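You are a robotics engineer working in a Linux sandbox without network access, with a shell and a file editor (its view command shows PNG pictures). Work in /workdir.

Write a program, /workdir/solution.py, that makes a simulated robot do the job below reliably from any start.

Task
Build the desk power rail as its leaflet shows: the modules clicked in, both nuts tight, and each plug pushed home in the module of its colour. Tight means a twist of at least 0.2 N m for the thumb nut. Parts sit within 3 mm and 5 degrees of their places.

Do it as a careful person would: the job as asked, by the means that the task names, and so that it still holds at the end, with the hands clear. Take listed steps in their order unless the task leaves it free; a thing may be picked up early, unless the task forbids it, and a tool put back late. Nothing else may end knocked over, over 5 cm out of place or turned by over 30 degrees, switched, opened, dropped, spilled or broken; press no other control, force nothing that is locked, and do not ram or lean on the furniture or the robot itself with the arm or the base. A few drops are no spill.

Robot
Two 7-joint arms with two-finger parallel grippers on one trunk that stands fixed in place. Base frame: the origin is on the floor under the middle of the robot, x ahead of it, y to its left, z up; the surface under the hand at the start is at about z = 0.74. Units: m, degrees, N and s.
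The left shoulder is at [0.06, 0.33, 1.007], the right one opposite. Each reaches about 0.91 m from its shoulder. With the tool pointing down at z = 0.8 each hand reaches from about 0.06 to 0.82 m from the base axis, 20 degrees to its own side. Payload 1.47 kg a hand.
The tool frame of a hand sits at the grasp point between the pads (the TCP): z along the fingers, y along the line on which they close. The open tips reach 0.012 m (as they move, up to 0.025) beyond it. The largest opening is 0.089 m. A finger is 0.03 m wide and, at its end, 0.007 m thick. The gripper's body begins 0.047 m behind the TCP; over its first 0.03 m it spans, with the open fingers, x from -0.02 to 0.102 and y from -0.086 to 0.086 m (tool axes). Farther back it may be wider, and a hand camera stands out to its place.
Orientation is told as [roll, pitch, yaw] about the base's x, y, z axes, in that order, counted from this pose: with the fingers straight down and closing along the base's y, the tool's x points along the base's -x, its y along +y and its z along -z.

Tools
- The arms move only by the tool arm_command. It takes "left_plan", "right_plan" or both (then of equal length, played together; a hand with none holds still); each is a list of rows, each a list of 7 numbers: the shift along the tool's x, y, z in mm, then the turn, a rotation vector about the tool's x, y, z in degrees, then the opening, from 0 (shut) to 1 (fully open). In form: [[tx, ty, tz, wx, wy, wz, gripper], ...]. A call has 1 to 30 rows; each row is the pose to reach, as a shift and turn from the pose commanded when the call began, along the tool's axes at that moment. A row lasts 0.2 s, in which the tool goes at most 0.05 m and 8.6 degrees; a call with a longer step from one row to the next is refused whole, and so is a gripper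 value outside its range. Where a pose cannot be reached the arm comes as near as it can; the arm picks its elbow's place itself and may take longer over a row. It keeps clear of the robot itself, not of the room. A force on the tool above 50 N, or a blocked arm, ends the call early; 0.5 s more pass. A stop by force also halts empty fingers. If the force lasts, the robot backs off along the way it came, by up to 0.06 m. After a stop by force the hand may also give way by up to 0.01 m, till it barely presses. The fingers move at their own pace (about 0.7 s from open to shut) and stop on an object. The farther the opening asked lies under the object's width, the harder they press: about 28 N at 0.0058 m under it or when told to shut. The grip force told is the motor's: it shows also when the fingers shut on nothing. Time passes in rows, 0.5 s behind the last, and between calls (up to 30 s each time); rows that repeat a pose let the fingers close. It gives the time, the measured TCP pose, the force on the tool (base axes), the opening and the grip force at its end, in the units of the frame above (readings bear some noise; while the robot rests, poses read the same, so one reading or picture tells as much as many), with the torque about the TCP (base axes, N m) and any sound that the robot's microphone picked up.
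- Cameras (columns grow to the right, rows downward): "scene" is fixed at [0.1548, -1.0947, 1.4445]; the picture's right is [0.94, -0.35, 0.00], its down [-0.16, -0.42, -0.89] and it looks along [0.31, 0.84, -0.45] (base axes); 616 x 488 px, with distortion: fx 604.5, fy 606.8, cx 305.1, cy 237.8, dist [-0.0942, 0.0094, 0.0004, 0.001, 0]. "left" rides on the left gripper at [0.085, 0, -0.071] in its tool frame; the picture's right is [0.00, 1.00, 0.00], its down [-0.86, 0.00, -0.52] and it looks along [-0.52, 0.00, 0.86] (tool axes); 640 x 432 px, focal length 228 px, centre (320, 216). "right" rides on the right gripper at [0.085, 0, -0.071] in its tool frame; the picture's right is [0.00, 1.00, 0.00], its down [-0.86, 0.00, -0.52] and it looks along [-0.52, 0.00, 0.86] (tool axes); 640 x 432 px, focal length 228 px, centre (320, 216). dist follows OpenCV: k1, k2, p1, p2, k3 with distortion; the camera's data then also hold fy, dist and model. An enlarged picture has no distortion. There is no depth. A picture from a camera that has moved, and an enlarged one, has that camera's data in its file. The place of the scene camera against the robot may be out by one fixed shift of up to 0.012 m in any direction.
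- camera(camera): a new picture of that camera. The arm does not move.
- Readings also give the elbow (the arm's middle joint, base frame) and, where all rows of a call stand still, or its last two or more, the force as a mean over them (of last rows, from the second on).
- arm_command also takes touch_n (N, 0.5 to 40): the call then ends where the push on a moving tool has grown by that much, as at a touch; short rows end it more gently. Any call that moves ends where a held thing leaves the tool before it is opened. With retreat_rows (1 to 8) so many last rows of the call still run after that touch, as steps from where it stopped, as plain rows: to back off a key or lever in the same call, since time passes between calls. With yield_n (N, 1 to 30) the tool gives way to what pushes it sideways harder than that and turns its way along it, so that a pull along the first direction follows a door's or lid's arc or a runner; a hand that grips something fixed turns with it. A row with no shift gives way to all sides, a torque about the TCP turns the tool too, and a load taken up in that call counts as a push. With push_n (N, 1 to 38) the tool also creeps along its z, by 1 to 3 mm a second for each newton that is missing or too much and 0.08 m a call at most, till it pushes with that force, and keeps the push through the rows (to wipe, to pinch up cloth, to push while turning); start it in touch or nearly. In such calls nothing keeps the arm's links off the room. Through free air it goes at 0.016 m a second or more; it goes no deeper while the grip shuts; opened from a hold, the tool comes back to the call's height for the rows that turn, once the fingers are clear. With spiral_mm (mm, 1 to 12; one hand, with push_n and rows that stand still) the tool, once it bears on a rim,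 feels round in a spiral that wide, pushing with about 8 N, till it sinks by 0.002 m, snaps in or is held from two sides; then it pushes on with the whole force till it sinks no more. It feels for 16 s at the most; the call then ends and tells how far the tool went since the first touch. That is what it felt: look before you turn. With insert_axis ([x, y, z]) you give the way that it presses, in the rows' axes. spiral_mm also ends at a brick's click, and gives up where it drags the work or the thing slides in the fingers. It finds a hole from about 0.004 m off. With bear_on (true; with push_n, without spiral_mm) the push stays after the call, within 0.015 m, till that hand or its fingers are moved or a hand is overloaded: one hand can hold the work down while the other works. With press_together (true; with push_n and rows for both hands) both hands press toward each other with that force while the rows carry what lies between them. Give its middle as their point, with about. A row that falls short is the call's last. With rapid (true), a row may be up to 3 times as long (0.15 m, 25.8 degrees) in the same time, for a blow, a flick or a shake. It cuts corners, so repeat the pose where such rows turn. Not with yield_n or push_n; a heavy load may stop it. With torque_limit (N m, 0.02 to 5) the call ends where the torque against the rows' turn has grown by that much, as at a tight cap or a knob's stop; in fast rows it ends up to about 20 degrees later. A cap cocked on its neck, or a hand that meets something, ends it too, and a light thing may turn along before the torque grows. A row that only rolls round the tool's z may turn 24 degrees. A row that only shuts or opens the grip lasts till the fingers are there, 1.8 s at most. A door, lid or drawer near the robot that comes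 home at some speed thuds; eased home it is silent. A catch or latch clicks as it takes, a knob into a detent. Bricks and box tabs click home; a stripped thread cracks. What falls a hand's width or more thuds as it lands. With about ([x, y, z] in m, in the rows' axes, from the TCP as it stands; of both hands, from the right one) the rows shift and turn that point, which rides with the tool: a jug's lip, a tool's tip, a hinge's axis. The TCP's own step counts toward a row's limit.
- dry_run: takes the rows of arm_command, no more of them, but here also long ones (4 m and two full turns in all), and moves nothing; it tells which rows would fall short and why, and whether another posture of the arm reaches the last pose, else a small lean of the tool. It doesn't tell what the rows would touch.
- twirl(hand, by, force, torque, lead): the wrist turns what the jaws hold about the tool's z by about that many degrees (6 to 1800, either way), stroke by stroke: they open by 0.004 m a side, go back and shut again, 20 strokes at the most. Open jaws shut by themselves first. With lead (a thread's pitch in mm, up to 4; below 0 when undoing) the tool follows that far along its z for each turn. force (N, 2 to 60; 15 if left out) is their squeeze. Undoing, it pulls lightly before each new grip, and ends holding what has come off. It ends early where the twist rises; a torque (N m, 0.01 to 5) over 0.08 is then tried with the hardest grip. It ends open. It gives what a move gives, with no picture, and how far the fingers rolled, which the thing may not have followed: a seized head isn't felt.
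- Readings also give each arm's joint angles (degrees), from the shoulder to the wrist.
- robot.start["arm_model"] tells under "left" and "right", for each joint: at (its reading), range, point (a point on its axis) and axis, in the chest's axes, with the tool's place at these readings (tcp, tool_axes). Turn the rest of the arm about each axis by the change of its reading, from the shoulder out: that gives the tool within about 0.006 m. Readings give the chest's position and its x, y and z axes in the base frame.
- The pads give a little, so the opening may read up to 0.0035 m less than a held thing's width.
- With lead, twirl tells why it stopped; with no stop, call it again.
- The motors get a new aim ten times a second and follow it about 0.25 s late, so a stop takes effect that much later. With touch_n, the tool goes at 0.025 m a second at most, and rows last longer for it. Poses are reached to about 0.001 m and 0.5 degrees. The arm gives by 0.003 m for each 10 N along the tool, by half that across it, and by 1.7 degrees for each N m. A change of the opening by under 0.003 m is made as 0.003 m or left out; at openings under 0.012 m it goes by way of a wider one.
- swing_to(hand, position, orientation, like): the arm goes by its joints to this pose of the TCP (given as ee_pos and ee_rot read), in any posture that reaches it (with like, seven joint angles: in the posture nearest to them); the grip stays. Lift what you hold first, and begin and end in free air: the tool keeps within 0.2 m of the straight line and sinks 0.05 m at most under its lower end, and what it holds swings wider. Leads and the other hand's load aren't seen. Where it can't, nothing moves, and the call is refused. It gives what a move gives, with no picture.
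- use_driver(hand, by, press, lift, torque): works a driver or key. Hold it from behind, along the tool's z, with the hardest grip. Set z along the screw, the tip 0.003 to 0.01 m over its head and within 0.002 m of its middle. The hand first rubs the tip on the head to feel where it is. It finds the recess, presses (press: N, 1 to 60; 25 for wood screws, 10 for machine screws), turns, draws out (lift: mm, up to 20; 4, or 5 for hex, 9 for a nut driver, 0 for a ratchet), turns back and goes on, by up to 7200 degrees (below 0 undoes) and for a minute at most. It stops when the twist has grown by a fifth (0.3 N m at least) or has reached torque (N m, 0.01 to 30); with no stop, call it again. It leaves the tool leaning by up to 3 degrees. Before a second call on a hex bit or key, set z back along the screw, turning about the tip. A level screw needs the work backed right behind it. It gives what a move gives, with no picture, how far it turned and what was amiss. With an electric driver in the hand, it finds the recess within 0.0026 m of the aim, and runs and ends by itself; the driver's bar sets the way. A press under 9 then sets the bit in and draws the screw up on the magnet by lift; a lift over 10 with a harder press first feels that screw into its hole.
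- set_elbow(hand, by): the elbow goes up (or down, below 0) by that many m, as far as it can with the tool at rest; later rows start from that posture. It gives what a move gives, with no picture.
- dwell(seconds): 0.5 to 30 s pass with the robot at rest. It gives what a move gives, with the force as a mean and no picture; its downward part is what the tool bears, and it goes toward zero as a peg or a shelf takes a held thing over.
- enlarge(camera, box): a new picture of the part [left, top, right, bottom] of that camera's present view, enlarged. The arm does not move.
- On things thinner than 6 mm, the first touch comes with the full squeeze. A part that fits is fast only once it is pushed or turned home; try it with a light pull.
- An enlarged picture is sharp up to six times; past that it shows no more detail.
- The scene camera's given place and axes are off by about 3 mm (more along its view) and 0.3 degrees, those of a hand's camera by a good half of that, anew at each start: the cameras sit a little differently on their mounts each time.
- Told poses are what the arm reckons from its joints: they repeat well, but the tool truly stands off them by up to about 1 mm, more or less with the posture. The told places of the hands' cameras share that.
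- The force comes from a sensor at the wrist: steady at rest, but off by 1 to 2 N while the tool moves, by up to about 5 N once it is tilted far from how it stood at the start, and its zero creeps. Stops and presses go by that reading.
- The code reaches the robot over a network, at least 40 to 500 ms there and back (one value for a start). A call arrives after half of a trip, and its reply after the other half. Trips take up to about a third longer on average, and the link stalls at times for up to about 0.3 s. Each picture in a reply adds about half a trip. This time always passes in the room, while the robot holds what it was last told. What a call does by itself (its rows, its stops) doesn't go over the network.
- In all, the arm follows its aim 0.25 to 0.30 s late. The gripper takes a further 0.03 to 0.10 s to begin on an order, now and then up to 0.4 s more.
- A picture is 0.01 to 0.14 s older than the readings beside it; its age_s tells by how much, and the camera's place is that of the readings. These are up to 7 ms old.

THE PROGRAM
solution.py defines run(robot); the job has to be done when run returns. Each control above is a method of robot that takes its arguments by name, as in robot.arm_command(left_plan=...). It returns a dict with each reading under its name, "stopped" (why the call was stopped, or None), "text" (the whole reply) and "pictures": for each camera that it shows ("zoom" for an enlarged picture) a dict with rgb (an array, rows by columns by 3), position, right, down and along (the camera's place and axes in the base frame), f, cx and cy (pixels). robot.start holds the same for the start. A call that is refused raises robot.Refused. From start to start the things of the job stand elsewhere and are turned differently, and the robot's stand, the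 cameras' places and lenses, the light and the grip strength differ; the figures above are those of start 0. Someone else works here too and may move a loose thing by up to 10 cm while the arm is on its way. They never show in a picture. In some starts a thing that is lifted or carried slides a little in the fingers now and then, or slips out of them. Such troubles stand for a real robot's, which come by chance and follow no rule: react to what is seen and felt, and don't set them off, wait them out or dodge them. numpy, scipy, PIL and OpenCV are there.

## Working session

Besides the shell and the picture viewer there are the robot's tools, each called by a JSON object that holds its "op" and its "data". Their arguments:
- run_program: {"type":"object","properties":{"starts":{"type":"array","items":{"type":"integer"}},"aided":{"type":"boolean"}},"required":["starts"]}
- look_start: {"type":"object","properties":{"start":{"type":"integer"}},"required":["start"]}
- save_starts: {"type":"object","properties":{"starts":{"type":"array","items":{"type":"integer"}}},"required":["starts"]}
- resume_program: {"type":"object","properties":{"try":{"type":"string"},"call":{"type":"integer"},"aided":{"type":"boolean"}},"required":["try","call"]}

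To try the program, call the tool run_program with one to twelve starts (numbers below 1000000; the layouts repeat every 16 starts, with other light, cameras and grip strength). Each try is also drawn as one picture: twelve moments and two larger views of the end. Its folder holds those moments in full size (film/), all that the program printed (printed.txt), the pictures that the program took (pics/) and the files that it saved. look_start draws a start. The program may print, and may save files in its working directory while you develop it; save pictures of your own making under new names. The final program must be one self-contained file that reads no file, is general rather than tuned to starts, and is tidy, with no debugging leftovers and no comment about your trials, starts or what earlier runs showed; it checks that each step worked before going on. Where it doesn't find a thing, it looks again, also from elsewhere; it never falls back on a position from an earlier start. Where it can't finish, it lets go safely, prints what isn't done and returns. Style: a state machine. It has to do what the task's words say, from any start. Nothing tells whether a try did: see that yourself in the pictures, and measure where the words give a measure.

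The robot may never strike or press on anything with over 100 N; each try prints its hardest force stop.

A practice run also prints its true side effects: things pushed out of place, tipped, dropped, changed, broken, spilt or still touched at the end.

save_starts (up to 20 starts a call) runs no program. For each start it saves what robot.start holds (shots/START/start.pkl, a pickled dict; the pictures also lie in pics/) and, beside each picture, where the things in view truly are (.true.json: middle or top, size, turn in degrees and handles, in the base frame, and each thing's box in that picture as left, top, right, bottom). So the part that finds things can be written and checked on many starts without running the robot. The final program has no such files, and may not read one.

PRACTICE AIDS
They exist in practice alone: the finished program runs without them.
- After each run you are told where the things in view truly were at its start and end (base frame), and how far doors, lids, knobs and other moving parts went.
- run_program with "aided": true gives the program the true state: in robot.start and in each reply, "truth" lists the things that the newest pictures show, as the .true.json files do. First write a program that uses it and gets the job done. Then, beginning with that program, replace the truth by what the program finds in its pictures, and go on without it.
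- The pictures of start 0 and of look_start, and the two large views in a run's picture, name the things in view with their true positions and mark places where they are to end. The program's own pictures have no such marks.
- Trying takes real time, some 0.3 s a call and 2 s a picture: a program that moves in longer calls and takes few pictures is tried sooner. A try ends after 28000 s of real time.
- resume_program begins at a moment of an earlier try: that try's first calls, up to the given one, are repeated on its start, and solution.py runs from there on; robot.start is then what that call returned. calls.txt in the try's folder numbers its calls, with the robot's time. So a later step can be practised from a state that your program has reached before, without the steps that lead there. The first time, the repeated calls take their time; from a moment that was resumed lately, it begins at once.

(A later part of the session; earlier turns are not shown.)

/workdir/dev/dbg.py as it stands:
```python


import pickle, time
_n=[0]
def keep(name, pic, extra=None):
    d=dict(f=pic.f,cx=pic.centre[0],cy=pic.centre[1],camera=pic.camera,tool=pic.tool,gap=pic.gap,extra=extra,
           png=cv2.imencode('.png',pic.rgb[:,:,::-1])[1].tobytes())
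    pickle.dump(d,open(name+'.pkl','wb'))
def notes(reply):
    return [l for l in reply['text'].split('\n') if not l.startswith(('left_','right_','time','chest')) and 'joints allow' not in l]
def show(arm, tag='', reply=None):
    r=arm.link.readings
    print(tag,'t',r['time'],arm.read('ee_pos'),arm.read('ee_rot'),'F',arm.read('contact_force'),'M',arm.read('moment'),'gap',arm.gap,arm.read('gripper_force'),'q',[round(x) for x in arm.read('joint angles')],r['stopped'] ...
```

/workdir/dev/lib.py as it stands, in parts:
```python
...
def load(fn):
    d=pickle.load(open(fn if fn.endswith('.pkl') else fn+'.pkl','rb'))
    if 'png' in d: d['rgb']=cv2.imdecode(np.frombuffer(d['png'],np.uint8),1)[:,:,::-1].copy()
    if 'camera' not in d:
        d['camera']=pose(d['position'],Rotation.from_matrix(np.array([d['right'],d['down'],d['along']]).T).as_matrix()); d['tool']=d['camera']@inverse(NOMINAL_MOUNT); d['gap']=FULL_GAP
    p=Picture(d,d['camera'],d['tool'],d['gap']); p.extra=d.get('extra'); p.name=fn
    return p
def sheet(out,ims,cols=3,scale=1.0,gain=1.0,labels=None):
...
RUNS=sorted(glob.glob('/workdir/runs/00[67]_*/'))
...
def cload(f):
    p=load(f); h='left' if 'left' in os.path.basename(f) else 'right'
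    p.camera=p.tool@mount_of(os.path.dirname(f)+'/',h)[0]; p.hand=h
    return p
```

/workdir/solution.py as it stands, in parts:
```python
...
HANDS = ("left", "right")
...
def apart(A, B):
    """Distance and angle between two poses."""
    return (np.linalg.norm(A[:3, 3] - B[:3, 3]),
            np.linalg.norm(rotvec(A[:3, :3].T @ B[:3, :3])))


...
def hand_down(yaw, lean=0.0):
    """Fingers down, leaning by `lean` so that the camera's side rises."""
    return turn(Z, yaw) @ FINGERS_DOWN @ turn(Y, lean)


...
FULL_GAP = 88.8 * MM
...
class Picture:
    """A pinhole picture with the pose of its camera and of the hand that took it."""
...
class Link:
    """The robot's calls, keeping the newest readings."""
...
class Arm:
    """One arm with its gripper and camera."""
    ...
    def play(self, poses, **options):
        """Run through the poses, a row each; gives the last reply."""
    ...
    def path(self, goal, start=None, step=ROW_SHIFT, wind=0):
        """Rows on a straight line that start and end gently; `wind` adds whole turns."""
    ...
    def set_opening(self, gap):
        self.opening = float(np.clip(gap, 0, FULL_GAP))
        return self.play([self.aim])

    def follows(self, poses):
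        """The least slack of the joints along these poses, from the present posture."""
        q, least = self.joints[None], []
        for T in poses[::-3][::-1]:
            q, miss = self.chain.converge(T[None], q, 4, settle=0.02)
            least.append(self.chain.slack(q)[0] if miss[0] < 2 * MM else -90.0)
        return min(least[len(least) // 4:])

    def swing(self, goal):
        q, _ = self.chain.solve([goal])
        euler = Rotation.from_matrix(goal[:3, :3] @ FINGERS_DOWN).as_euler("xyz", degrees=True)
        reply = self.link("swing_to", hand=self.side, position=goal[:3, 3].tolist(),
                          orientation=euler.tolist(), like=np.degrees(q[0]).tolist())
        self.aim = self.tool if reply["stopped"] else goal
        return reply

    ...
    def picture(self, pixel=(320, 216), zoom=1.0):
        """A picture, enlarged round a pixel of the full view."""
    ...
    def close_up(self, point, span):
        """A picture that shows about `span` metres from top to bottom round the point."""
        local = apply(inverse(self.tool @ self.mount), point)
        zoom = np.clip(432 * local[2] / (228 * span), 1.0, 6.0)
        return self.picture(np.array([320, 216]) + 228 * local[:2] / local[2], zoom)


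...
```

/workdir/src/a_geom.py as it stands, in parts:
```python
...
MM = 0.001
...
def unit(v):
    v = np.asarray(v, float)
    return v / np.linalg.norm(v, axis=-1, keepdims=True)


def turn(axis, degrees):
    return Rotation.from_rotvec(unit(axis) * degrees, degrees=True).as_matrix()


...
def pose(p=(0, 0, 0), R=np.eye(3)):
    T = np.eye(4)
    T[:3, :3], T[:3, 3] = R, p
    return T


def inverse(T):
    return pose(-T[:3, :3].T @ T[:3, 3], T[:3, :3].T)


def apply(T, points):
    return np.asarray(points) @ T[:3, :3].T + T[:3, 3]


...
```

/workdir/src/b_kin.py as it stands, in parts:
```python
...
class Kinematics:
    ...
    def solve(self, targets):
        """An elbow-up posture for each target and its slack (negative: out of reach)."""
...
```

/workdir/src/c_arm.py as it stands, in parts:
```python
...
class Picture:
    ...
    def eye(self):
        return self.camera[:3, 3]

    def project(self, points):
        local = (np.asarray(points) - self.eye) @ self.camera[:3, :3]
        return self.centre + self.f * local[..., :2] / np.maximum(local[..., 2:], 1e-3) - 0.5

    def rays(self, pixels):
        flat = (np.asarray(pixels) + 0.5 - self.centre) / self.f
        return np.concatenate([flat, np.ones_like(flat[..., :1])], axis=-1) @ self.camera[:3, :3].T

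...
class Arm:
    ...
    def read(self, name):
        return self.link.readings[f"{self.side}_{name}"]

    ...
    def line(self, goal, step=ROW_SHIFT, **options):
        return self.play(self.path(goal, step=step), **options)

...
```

View /workdir/view/a.png

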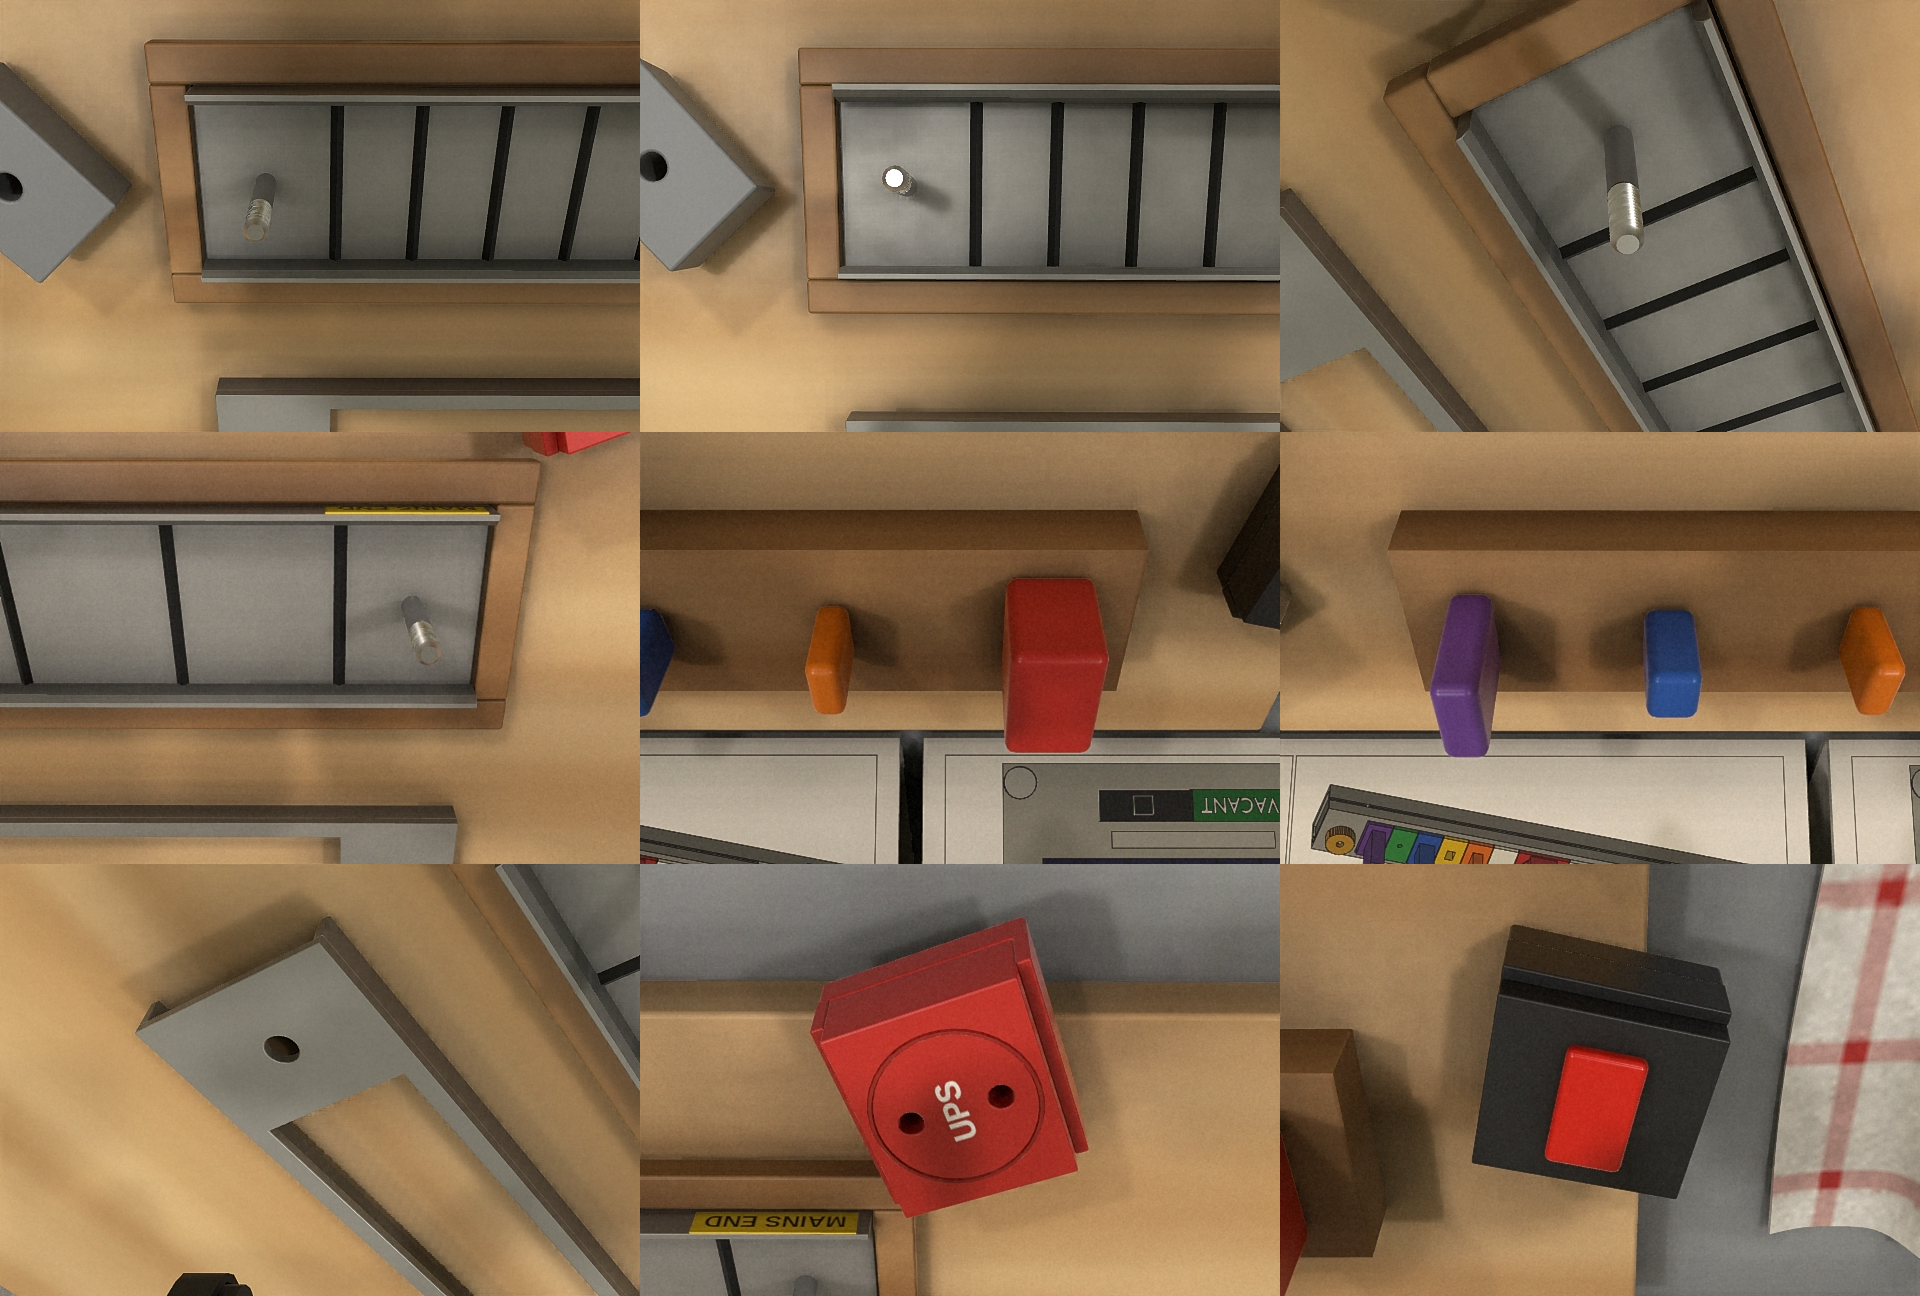

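```bash
cd /workdir && cat >> dev/lib.py <<'EOF'
def truth_of(d):
    return pickle.load(open(d+'truth.pkl','rb'))
def rail_truth(d):
    c=[t for t in truth_of(d) if t['name']=='red charger'][0]['centre']
    return pose([c[0]-0.17,c[1]-0.3,0.758],turn(Z,-90))
def ortho(p,T,xr,yr,z,res=0.25,grid=10):
    xs=np.arange(xr[0],xr[1],res); ys=np.arange(yr[1],yr[0],-res)
    G=np.stack(list(np.meshgrid(xs,ys))+[np.full((len(ys),len(xs)),z)],-1)*MM
    im=cv2.remap(p.rgb,p.project(apply(T,G)).astype(np.float32),None,cv2.INTER_CUBIC)
    if grid:
        for x in range(int(np.ceil(xr[0]/grid))*grid,int(xr[1]),grid):
            u=int(round((x-xr[0])/res)); cv2.line(im,(u,0),(u,8),(0,255,255)); cv2.putText(im,str(x),(u-10,20),0,0.35,(0,255,255))
        for y in range(int(np.ceil(yr[0]/grid))*grid,int(yr[1]),grid):
            v=int(round((yr[1]-y)/res)); cv2.line(im,(0,v),(8,v),(0,255,255)); cv2.putText(im,str(y),(10,v+4),0,0.35,(0,255,255))
    return im
def tri(obs):
    A=np.zeros((3,3));b=np.zeros(3)
    for p,uv in obs:
        r=unit(p.rays(np.array(uv,float))); P=np.eye(3)-np.outer(r,r); A+=P; b+=P@p.eye
    x=np.linalg.solve(A,b)
    return x,[np.round(p.project(x)-uv,1) for p,uv in obs]
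EOF
cat > dev/t6.py <<'EOF'
exec(open('/workdir/dev/lib.py').read())
d=RUNS[0]
T=rail_truth(d)
ims=[]
for h,xr in (('left',(-220,-60)),('right',(60,220))):
    for j in (0,1):
        p=cload(d+f'rail_{h}_{j}'); ims.append(p.rgb); print(h,j,apply(inverse(T),p.eye)/MM)
        ims.append(ortho(p,T,xr,(-54,54),2))
sheet('a',ims,2,gain=1.3)
EOF
python3 dev/t6.py
```

```text
left 0 [-209.0138   -0.8973  209.1763]
left 1 [-47.8666   0.4015 209.3913]
right 0 [209.1912   0.9058 212.0502]
right 1 [ 50.9621   1.1192 210.8568]
```

View /workdir/view/a.png

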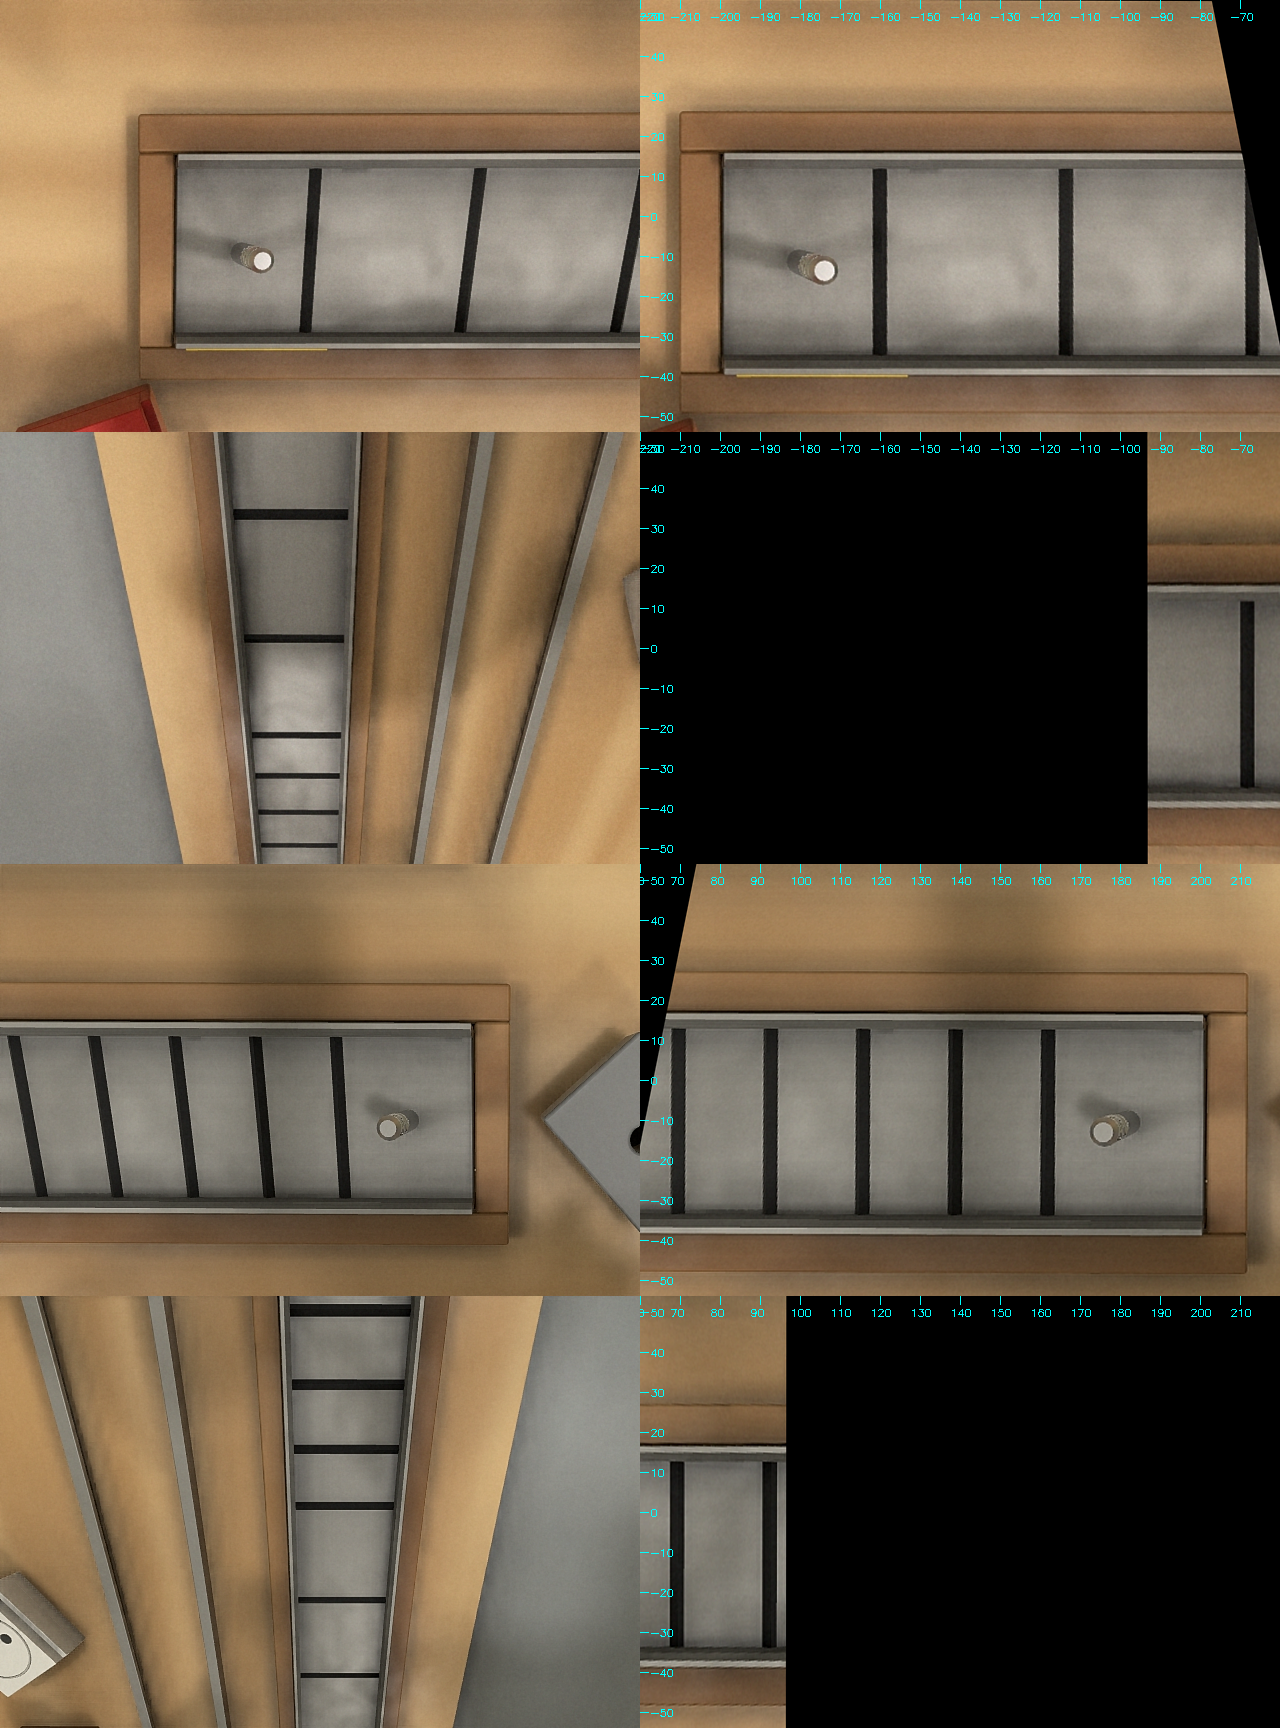

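```bash
cd /workdir && sed -i 's/return pose(\[c\[0\]-0.17,c\[1\]-0.3,0.758\]/return pose([c[0]-0.18,c[1]-0.3,0.758]/' dev/lib.py && cat > dev/common.py <<'EOF'
def camera_pose(arm, eye, R):
    return pose(np.array(eye)-R@arm.mount[:3,3], R)
def goto(arm,T):
    best=max(((arm.follows(p),-len(p),i,p) for i,p in enumerate([arm.path(T,wind=w) for w in (0,-1,1)])),key=lambda x:(min(x[0],8),x[1]))
    r=arm.play(best[3])
    if r['stopped'] or notes(r) or apart(arm.tool,T)[0]>0.002: show(arm,'GOTO %.1f %s'%(best[0],T[:3,3]))
def look(arm,name,c,az,el,dist,span,flip=False):
    """eye at azimuth az, elevation el from the point"""
    c=np.array(c); eye=c+dist*np.array([np.cos(np.radians(az))*np.cos(np.radians(el)),np.sin(np.radians(az))*np.cos(np.radians(el)),np.sin(np.radians(el))])
    cands=[]
    for yaw in range(0,360,30):
        for lean in (-15,0,15,30,45):
            T=camera_pose(arm,eye,hand_down(yaw,lean))
            l=apply(inverse(T@arm.mount),c)
            if l[2]<0.05: continue
            uv=228*l[:2]/l[2]
            if abs(uv[0])>170 or uv[1]>-20 or uv[1]<-150 or T[2,3]<0.85 or T[0,3]>0.74: continue
            cands.append((np.linalg.norm(uv-[0,-70])+0.3*apart(T,arm.aim)[1],T))
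    cands.sort(key=lambda x:x[0])
    q,s=arm.chain.solve([T for _,T in cands])
    ok=[T for (_,T),k in zip(cands,s) if k>8]
    if not ok: print('no view',name); return
    goto(arm,ok[0]); keep(name,arm.close_up(c,span))
def fingers(a):
    goto(a,pose([0.32,a.sign*0.10,0.86],hand_down(180,10)))
    h=a.side
    keep(f'fing_{h}_a',a.picture((210,300),4)); keep(f'fing_{h}_b',a.picture((430,300),4))
def park(a): goto(a,pose([0.36,a.sign*0.42,1.0],hand_down(180)))
EOF
cat > dev/e4.py <<'EOF'
def run(robot):
    link=Link(robot); arms={h:Arm(link,h) for h in HANDS}
    truth=list(robot.start['truth']); pickle.dump(truth,open('truth.pkl','wb'))
    c=[t for t in truth if t['name']=='red charger'][0]['centre']
    rail=pose([c[0]-0.18,c[1]-0.3,0.758],turn(Z,-90))
    for h,a in arms.items():
        a.swing(pose([0.36,a.sign*0.42,1.0],hand_down(180)))
    for h,a in arms.items():
        fingers(a)
        s=-a.sign
        k=0
        for x in (0.165,0.07):
            for az,el in ((180,50),(90*a.sign,50),(0,70),(-90*a.sign,55),(180,85)):
                look(a,f'rail_{h}_{k}',apply(rail,[s*x,0,0.012]),az,el,0.2,0.09); k+=1
        for k,(az,el) in enumerate(((180,55),(90*a.sign,45),(-90*a.sign,60),(0,85))):
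            look(a,f'fascia_{h}_{k}',apply(rail,[s*0.17,0.095,0.008]),az,el,0.2,0.08)
        if h=='left':
            k=0
            for x in (-0.27,-0.16):
                for az,el in ((180,45),(90,50),(-90,50),(180,85)):
                    look(a,f'plugs_{h}_{k}',apply(rail,[x,0.18,0.035]),az,el,0.22,0.11); k+=1
        for k,(az,el) in enumerate(((180,50),(90*a.sign,60),(-90*a.sign,70))):
            look(a,f'wide_{h}_{k}',apply(rail,[s*0.3,0.26,0.0]),az,el,0.38,0.36)
        park(a)
    a=arms['right']; sc=robot.start['pictures']['scene']
    p=np.array([0.45,-0.25,0.93]); v=unit(p-sc['position']); zz=unit(-Z+v*v[2])
    for name,R in (('x',np.array([v,np.cross(zz,v),zz]).T),('y',np.array([np.cross(v,zz),v,zz]).T)):
        goto(a,pose(p,R))
        for g in ((1,0.55,0.28) if name=='x' else (0.28,1)):
            a.set_opening(g*FULL_GAP)
            m=p-0.13*zz-np.array(sc['position']); u=sc['cx']+sc['f']*(m@sc['right'])/(m@sc['along']); w=sc['cy']+sc['f']*(m@sc['down'])/(m@sc['along'])
            z=robot.enlarge(camera='scene',box=[float(u-140),float(max(0,w-110)),float(u+140),float(max(0,w-110)+220)])['pictures']['zoom']
            cam=pose(z['position'],np.array([z['right'],z['down'],z['along']]).T)
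            keep(f'grip_{name}_{g}',Picture(z,cam,a.tool,a.gap),dict(q=a.joints))
            m=p-0.03*zz-np.array(sc['position']); u=sc['cx']+sc['f']*(m@sc['right'])/(m@sc['along']); w=sc['cy']+sc['f']*(m@sc['down'])/(m@sc['along'])
            z=robot.enlarge(camera='scene',box=[float(u-60),float(w-47),float(u+60),float(w+47)])['pictures']['zoom']
            cam=pose(z['position'],np.array([z['right'],z['down'],z['along']]).T)
            keep(f'gripz_{name}_{g}',Picture(z,cam,a.tool,a.gap),dict(q=a.joints))
    park(a)
EOF
cat src/[a-e]_*.py dev/dbg.py dev/common.py dev/e4.py > solution.py
```

```text
(no output)
```

{"op": "run_program", "data": {"starts": [0,25], "aided": true}}

```text
start 0: the program ran to its end; ended at 263 s after 124 calls; force stops 0; side effects: none; picture: runs/008_start0/film.png
truly, at the start (base frame, m): end block middle [0.526, -0.182, 0.769], turned 132.0 degrees; end block middle [0.743, -0.161, 0.769], turned 17.0 degrees; rail fascia middle [0.625, 0.065, 0.763], turned -90.0 degrees; switch module middle [0.688, 0.444, 0.774], turned 78.0 degrees; white socket module middle [0.605, 0.445, 0.772], turned 3.0 degrees; white socket module middle [0.705, 0.105, 0.772], turned -58.0 degrees; red socket module middle [0.462, 0.286, 0.772], turned -161.0 degrees; blank module middle [0.693, -0.339, 0.763], turned -90.0 degrees; usb module middle [0.43, -0.219, 0.759], turned -172.0 degrees; phone module middle [0.596, -0.378, 0.751], turned -3.0 degrees; network module middle [0.746, -0.322, 0.769], turned -105.0 degrees; audio module middle [0.592, -0.247, 0.769], turned 88.0 degrees; video module middle [0.522, -0.285, 0.769], turned 66.0 degrees; thumb nut middle [0.681, -0.211, 0.765], turned 28.0 degrees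; thumb nut middle [0.755, -0.257, 0.765], turned 51.0 degrees; red charger middle [0.71, 0.365, 0.787], turned -90.0 degrees
truly, at the end (base frame, m): end block middle [0.526, -0.182, 0.769], turned 132.0 degrees; end block middle [0.743, -0.161, 0.769], turned 17.0 degrees; rail fascia middle [0.625, 0.065, 0.763], turned -90.0 degrees; switch module middle [0.688, 0.444, 0.774], turned 78.0 degrees; white socket module middle [0.605, 0.445, 0.772], turned 3.0 degrees; white socket module middle [0.705, 0.105, 0.772], turned -58.0 degrees; red socket module middle [0.462, 0.286, 0.772], turned -161.0 degrees; blank module middle [0.693, -0.339, 0.763], turned -90.0 degrees; usb module middle [0.43, -0.219, 0.759], turned -172.0 degrees; phone module middle [0.596, -0.378, 0.751], turned -3.0 degrees; network module middle [0.746, -0.322, 0.769], turned -105.0 degrees; audio module middle [0.592, -0.247, 0.769], turned 88.0 degrees; video module middle [0.522, -0.285, 0.769], turned 66.0 degrees; thumb nut middle [0.681, -0.211, 0.765], turned 28.0 degrees; thumb nut middle [0.755, -0.257, 0.765], turned 51.0 degrees; red charger middle [0.71, 0.365, 0.787], turned -90.0 degrees

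start 25: the program ran to its end; ended at 276 s after 122 calls; force stops 0; side effects: none; picture: runs/008_start25/film.png
truly, at the start (base frame, m): end block middle [0.703, -0.028, 0.769], turned -152.0 degrees; end block middle [0.699, -0.176, 0.769], turned -118.0 degrees; rail fascia middle [0.625, -0.035, 0.763], turned -90.0 degrees; switch module middle [0.6, 0.23, 0.774], turned -90.0 degrees; white socket module middle [0.689, 0.331, 0.772], turned 57.0 degrees; white socket module middle [0.431, 0.355, 0.762], turned 79.0 degrees; red socket module middle [0.5, 0.275, 0.772], turned 173.0 degrees; blank module middle [0.596, -0.3, 0.769], turned 92.0 degrees; usb module middle [0.451, -0.435, 0.763], turned -103.0 degrees; phone module middle [0.53, -0.325, 0.769], turned -50.0 degrees; network module middle [0.68, -0.399, 0.769], turned -122.0 degrees; audio module middle [0.428, -0.365, 0.754], turned -178.0 degrees; video module middle [0.655, -0.336, 0.769], turned 30.0 degrees; thumb nut middle [0.755, -0.293, 0.765], turned 114.0 degrees; thumb nut middle [0.737, -0.36, 0.765], turned 81.0 degrees; red charger middle [0.71, 0.265, 0.787], turned -90.0 degrees
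truly, at the end (base frame, m): end block middle [0.703, -0.028, 0.769], turned -152.0 degrees; end block middle [0.699, -0.176, 0.769], turned -118.0 degrees; rail fascia middle [0.625, -0.035, 0.763], turned -90.0 degrees; switch module middle [0.6, 0.23, 0.774], turned -90.0 degrees; white socket module middle [0.689, 0.331, 0.772], turned 57.0 degrees; white socket module middle [0.431, 0.355, 0.762], turned 79.0 degrees; red socket module middle [0.5, 0.275, 0.772], turned 173.0 degrees; blank module middle [0.596, -0.3, 0.769], turned 92.0 degrees; usb module middle [0.451, -0.435, 0.763], turned -103.0 degrees; phone module middle [0.53, -0.325, 0.769], turned -50.0 degrees; network module middle [0.68, -0.399, 0.769], turned -122.0 degrees; audio module middle [0.428, -0.365, 0.754], turned -178.0 degrees; video module middle [0.655, -0.336, 0.769], turned 30.0 degrees; thumb nut middle [0.755, -0.293, 0.765], turned 114.0 degrees; thumb nut middle [0.737, -0.36, 0.765], turned 81.0 degrees; red charger middle [0.71, 0.265, 0.787], turned -90.0 degrees
```

```bash
cd /workdir && cat runs/008_start0/printed.txt; cat > dev/t6.py <<'EOF'
exec(open('/workdir/dev/lib.py').read())
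d='runs/008_start0/'
def toolgrid(p,ax,hr,zr,res):
    hs=np.arange(hr[0],hr[1],res); zs=np.arange(zr[0],zr[1],res)
    H,Zz=np.meshgrid(hs,zs); G=np.zeros(H.shape+(3,)); G[...,ax]=H; G[...,2]=Zz
    im=cv2.remap(p.rgb,p.project(apply(p.tool,G*MM)).astype(np.float32),None,cv2.INTER_CUBIC)
    im=(255*(im/255.)**0.55).astype('uint8')
    g=20 if res>0.3 else 10
    for x in range(int(np.ceil(hr[0]/g))*g,hr[1],g):
        u=int((x-hr[0])/res); im[::4,u]=(0,255,255); cv2.putText(im,str(x),(u-10,12),0,0.35,(255,255,0))
    for y in range(int(np.ceil(zr[0]/g))*g,zr[1],g):
        v=int((y-zr[0])/res); im[v,::4]=(0,255,255); cv2.putText(im,str(y),(0,v+4),0,0.35,(255,255,0))
    return im
sheet('a',[toolgrid(load(d+'grip_x_1'),1,(-160,160),(-330,40),0.5),toolgrid(load(d+'grip_x_0.28'),1,(-160,160),(-330,40),0.5),toolgrid(load(d+'grip_y_0.28'),0,(-160,160),(-330,40),0.5),
 toolgrid(load(d+'gripz_x_0.55'),1,(-96,96),(-110,40),0.3),toolgrid(load(d+'gripz_x_0.28'),1,(-96,96),(-110,40),0.3),toolgrid(load(d+'gripz_y_0.28'),0,(-70,122),(-110,40),0.3)],3)
EOF
python3 dev/t6.py
```

```text
(no output)
```

View /workdir/view/a.png

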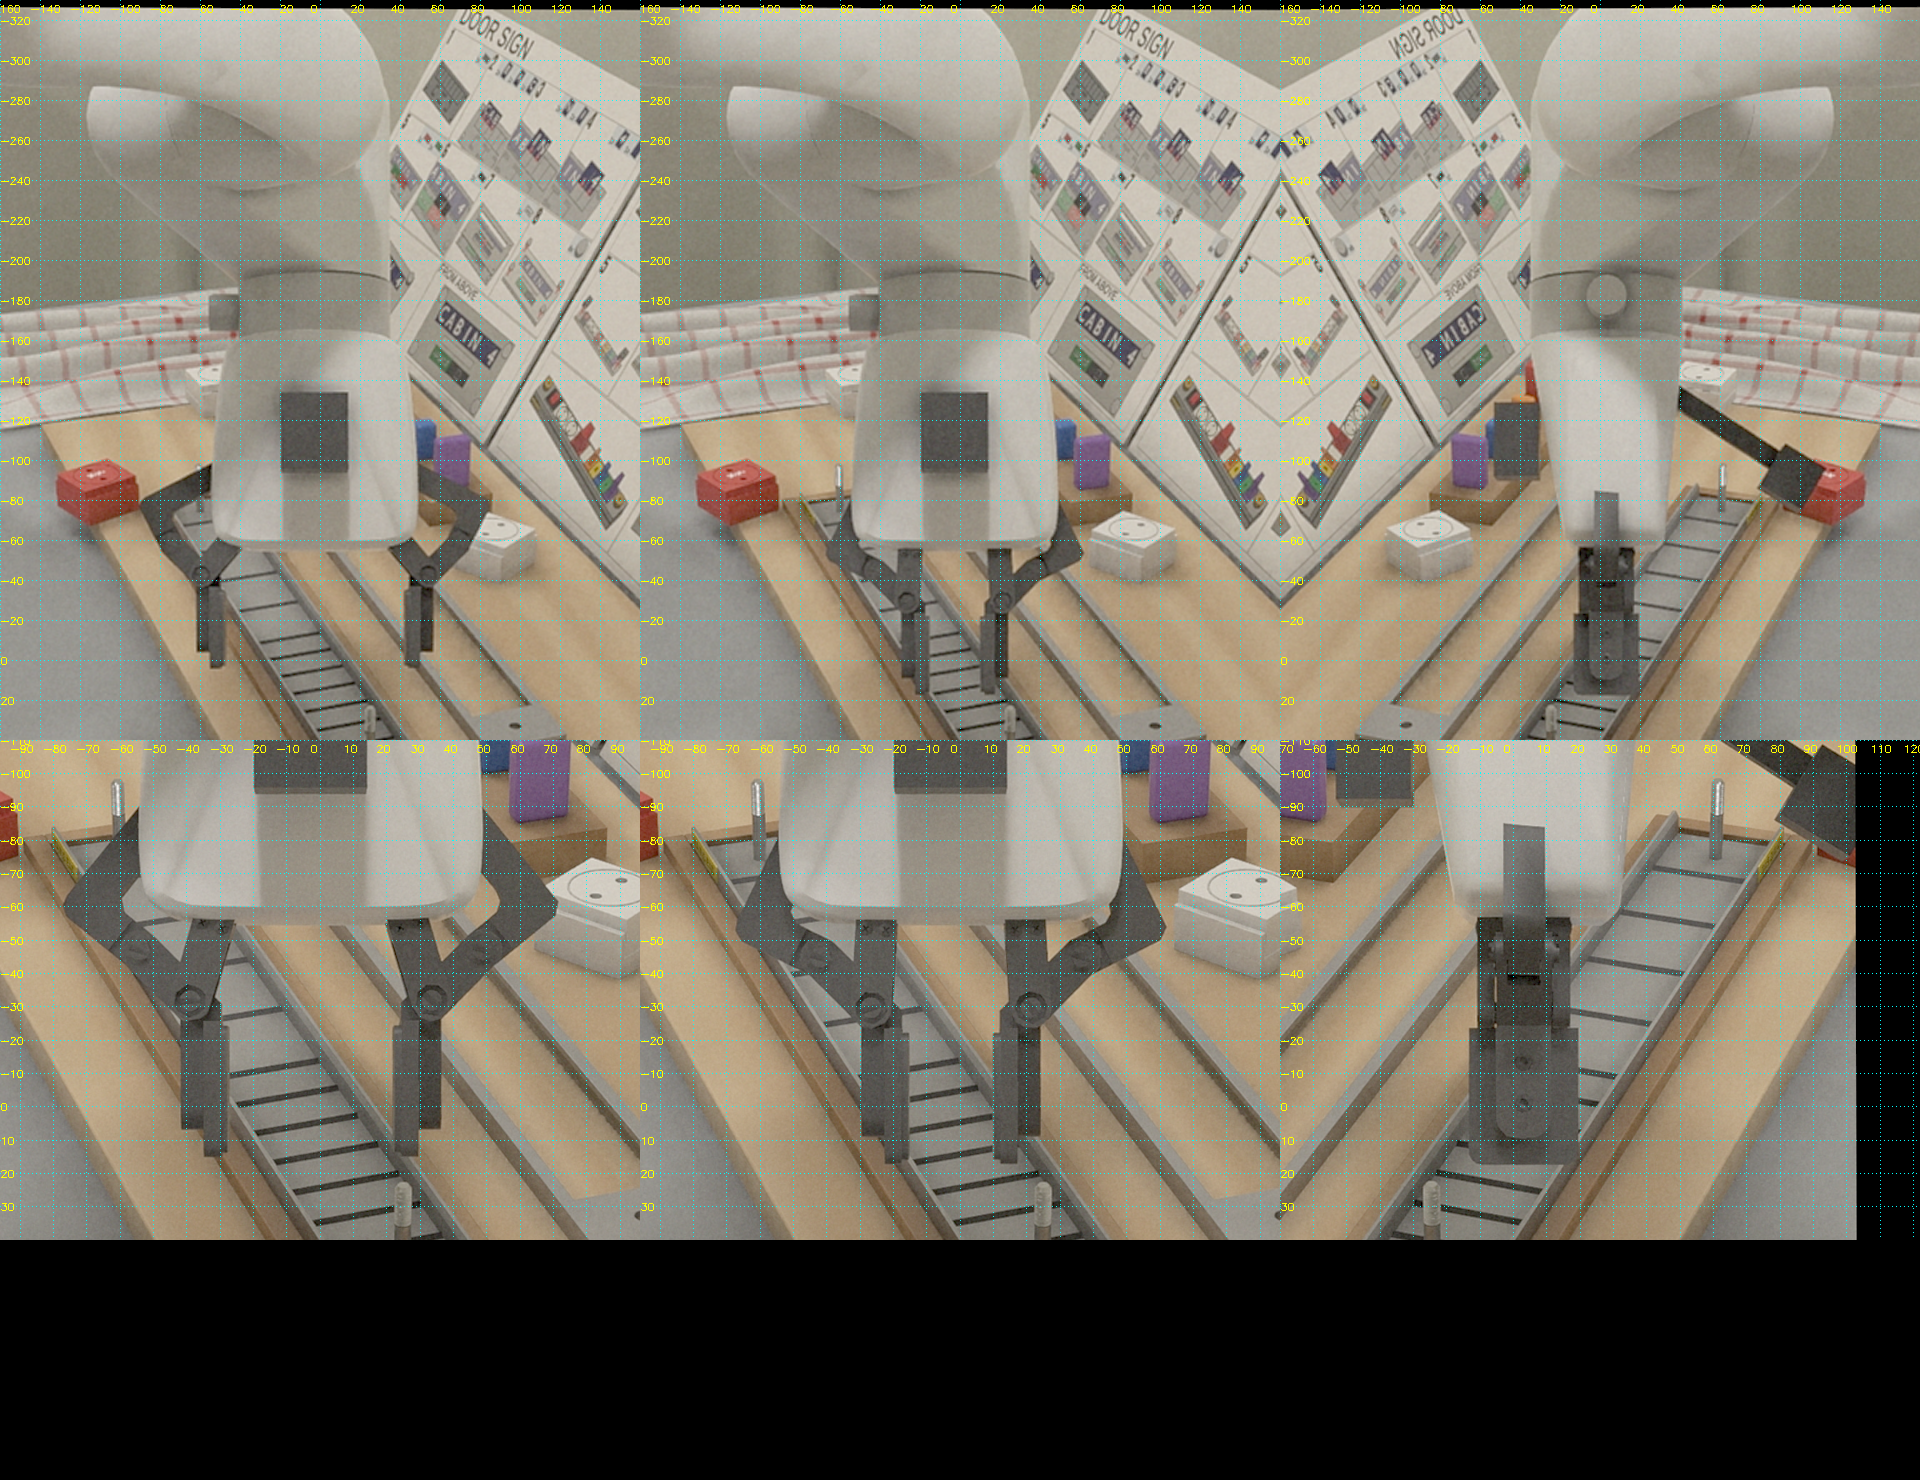

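```bash
cd /workdir && cat > dev/t6.py <<'EOF'
exec(open('/workdir/dev/lib.py').read())
d='runs/008_start0/'
fs=[d+f'rail_left_{k}' for k in (0,1,2,3,5)]+[d+f'rail_right_{k}' for k in (0,2)]+[d+f'fascia_left_{k}' for k in (0,1,2)]+[d+'wide_left_0',d+'wide_right_0']
sheet('a',[load(f).rgb for f in fs],3,gain=1.3)
fs=[d+f'plugs_left_{k}' for k in range(8)]+[d+'wide_right_2']
sheet('b',[load(f).rgb for f in fs],3,gain=1.3)
EOF
python3 dev/t6.py
```

```text
(no output)
```

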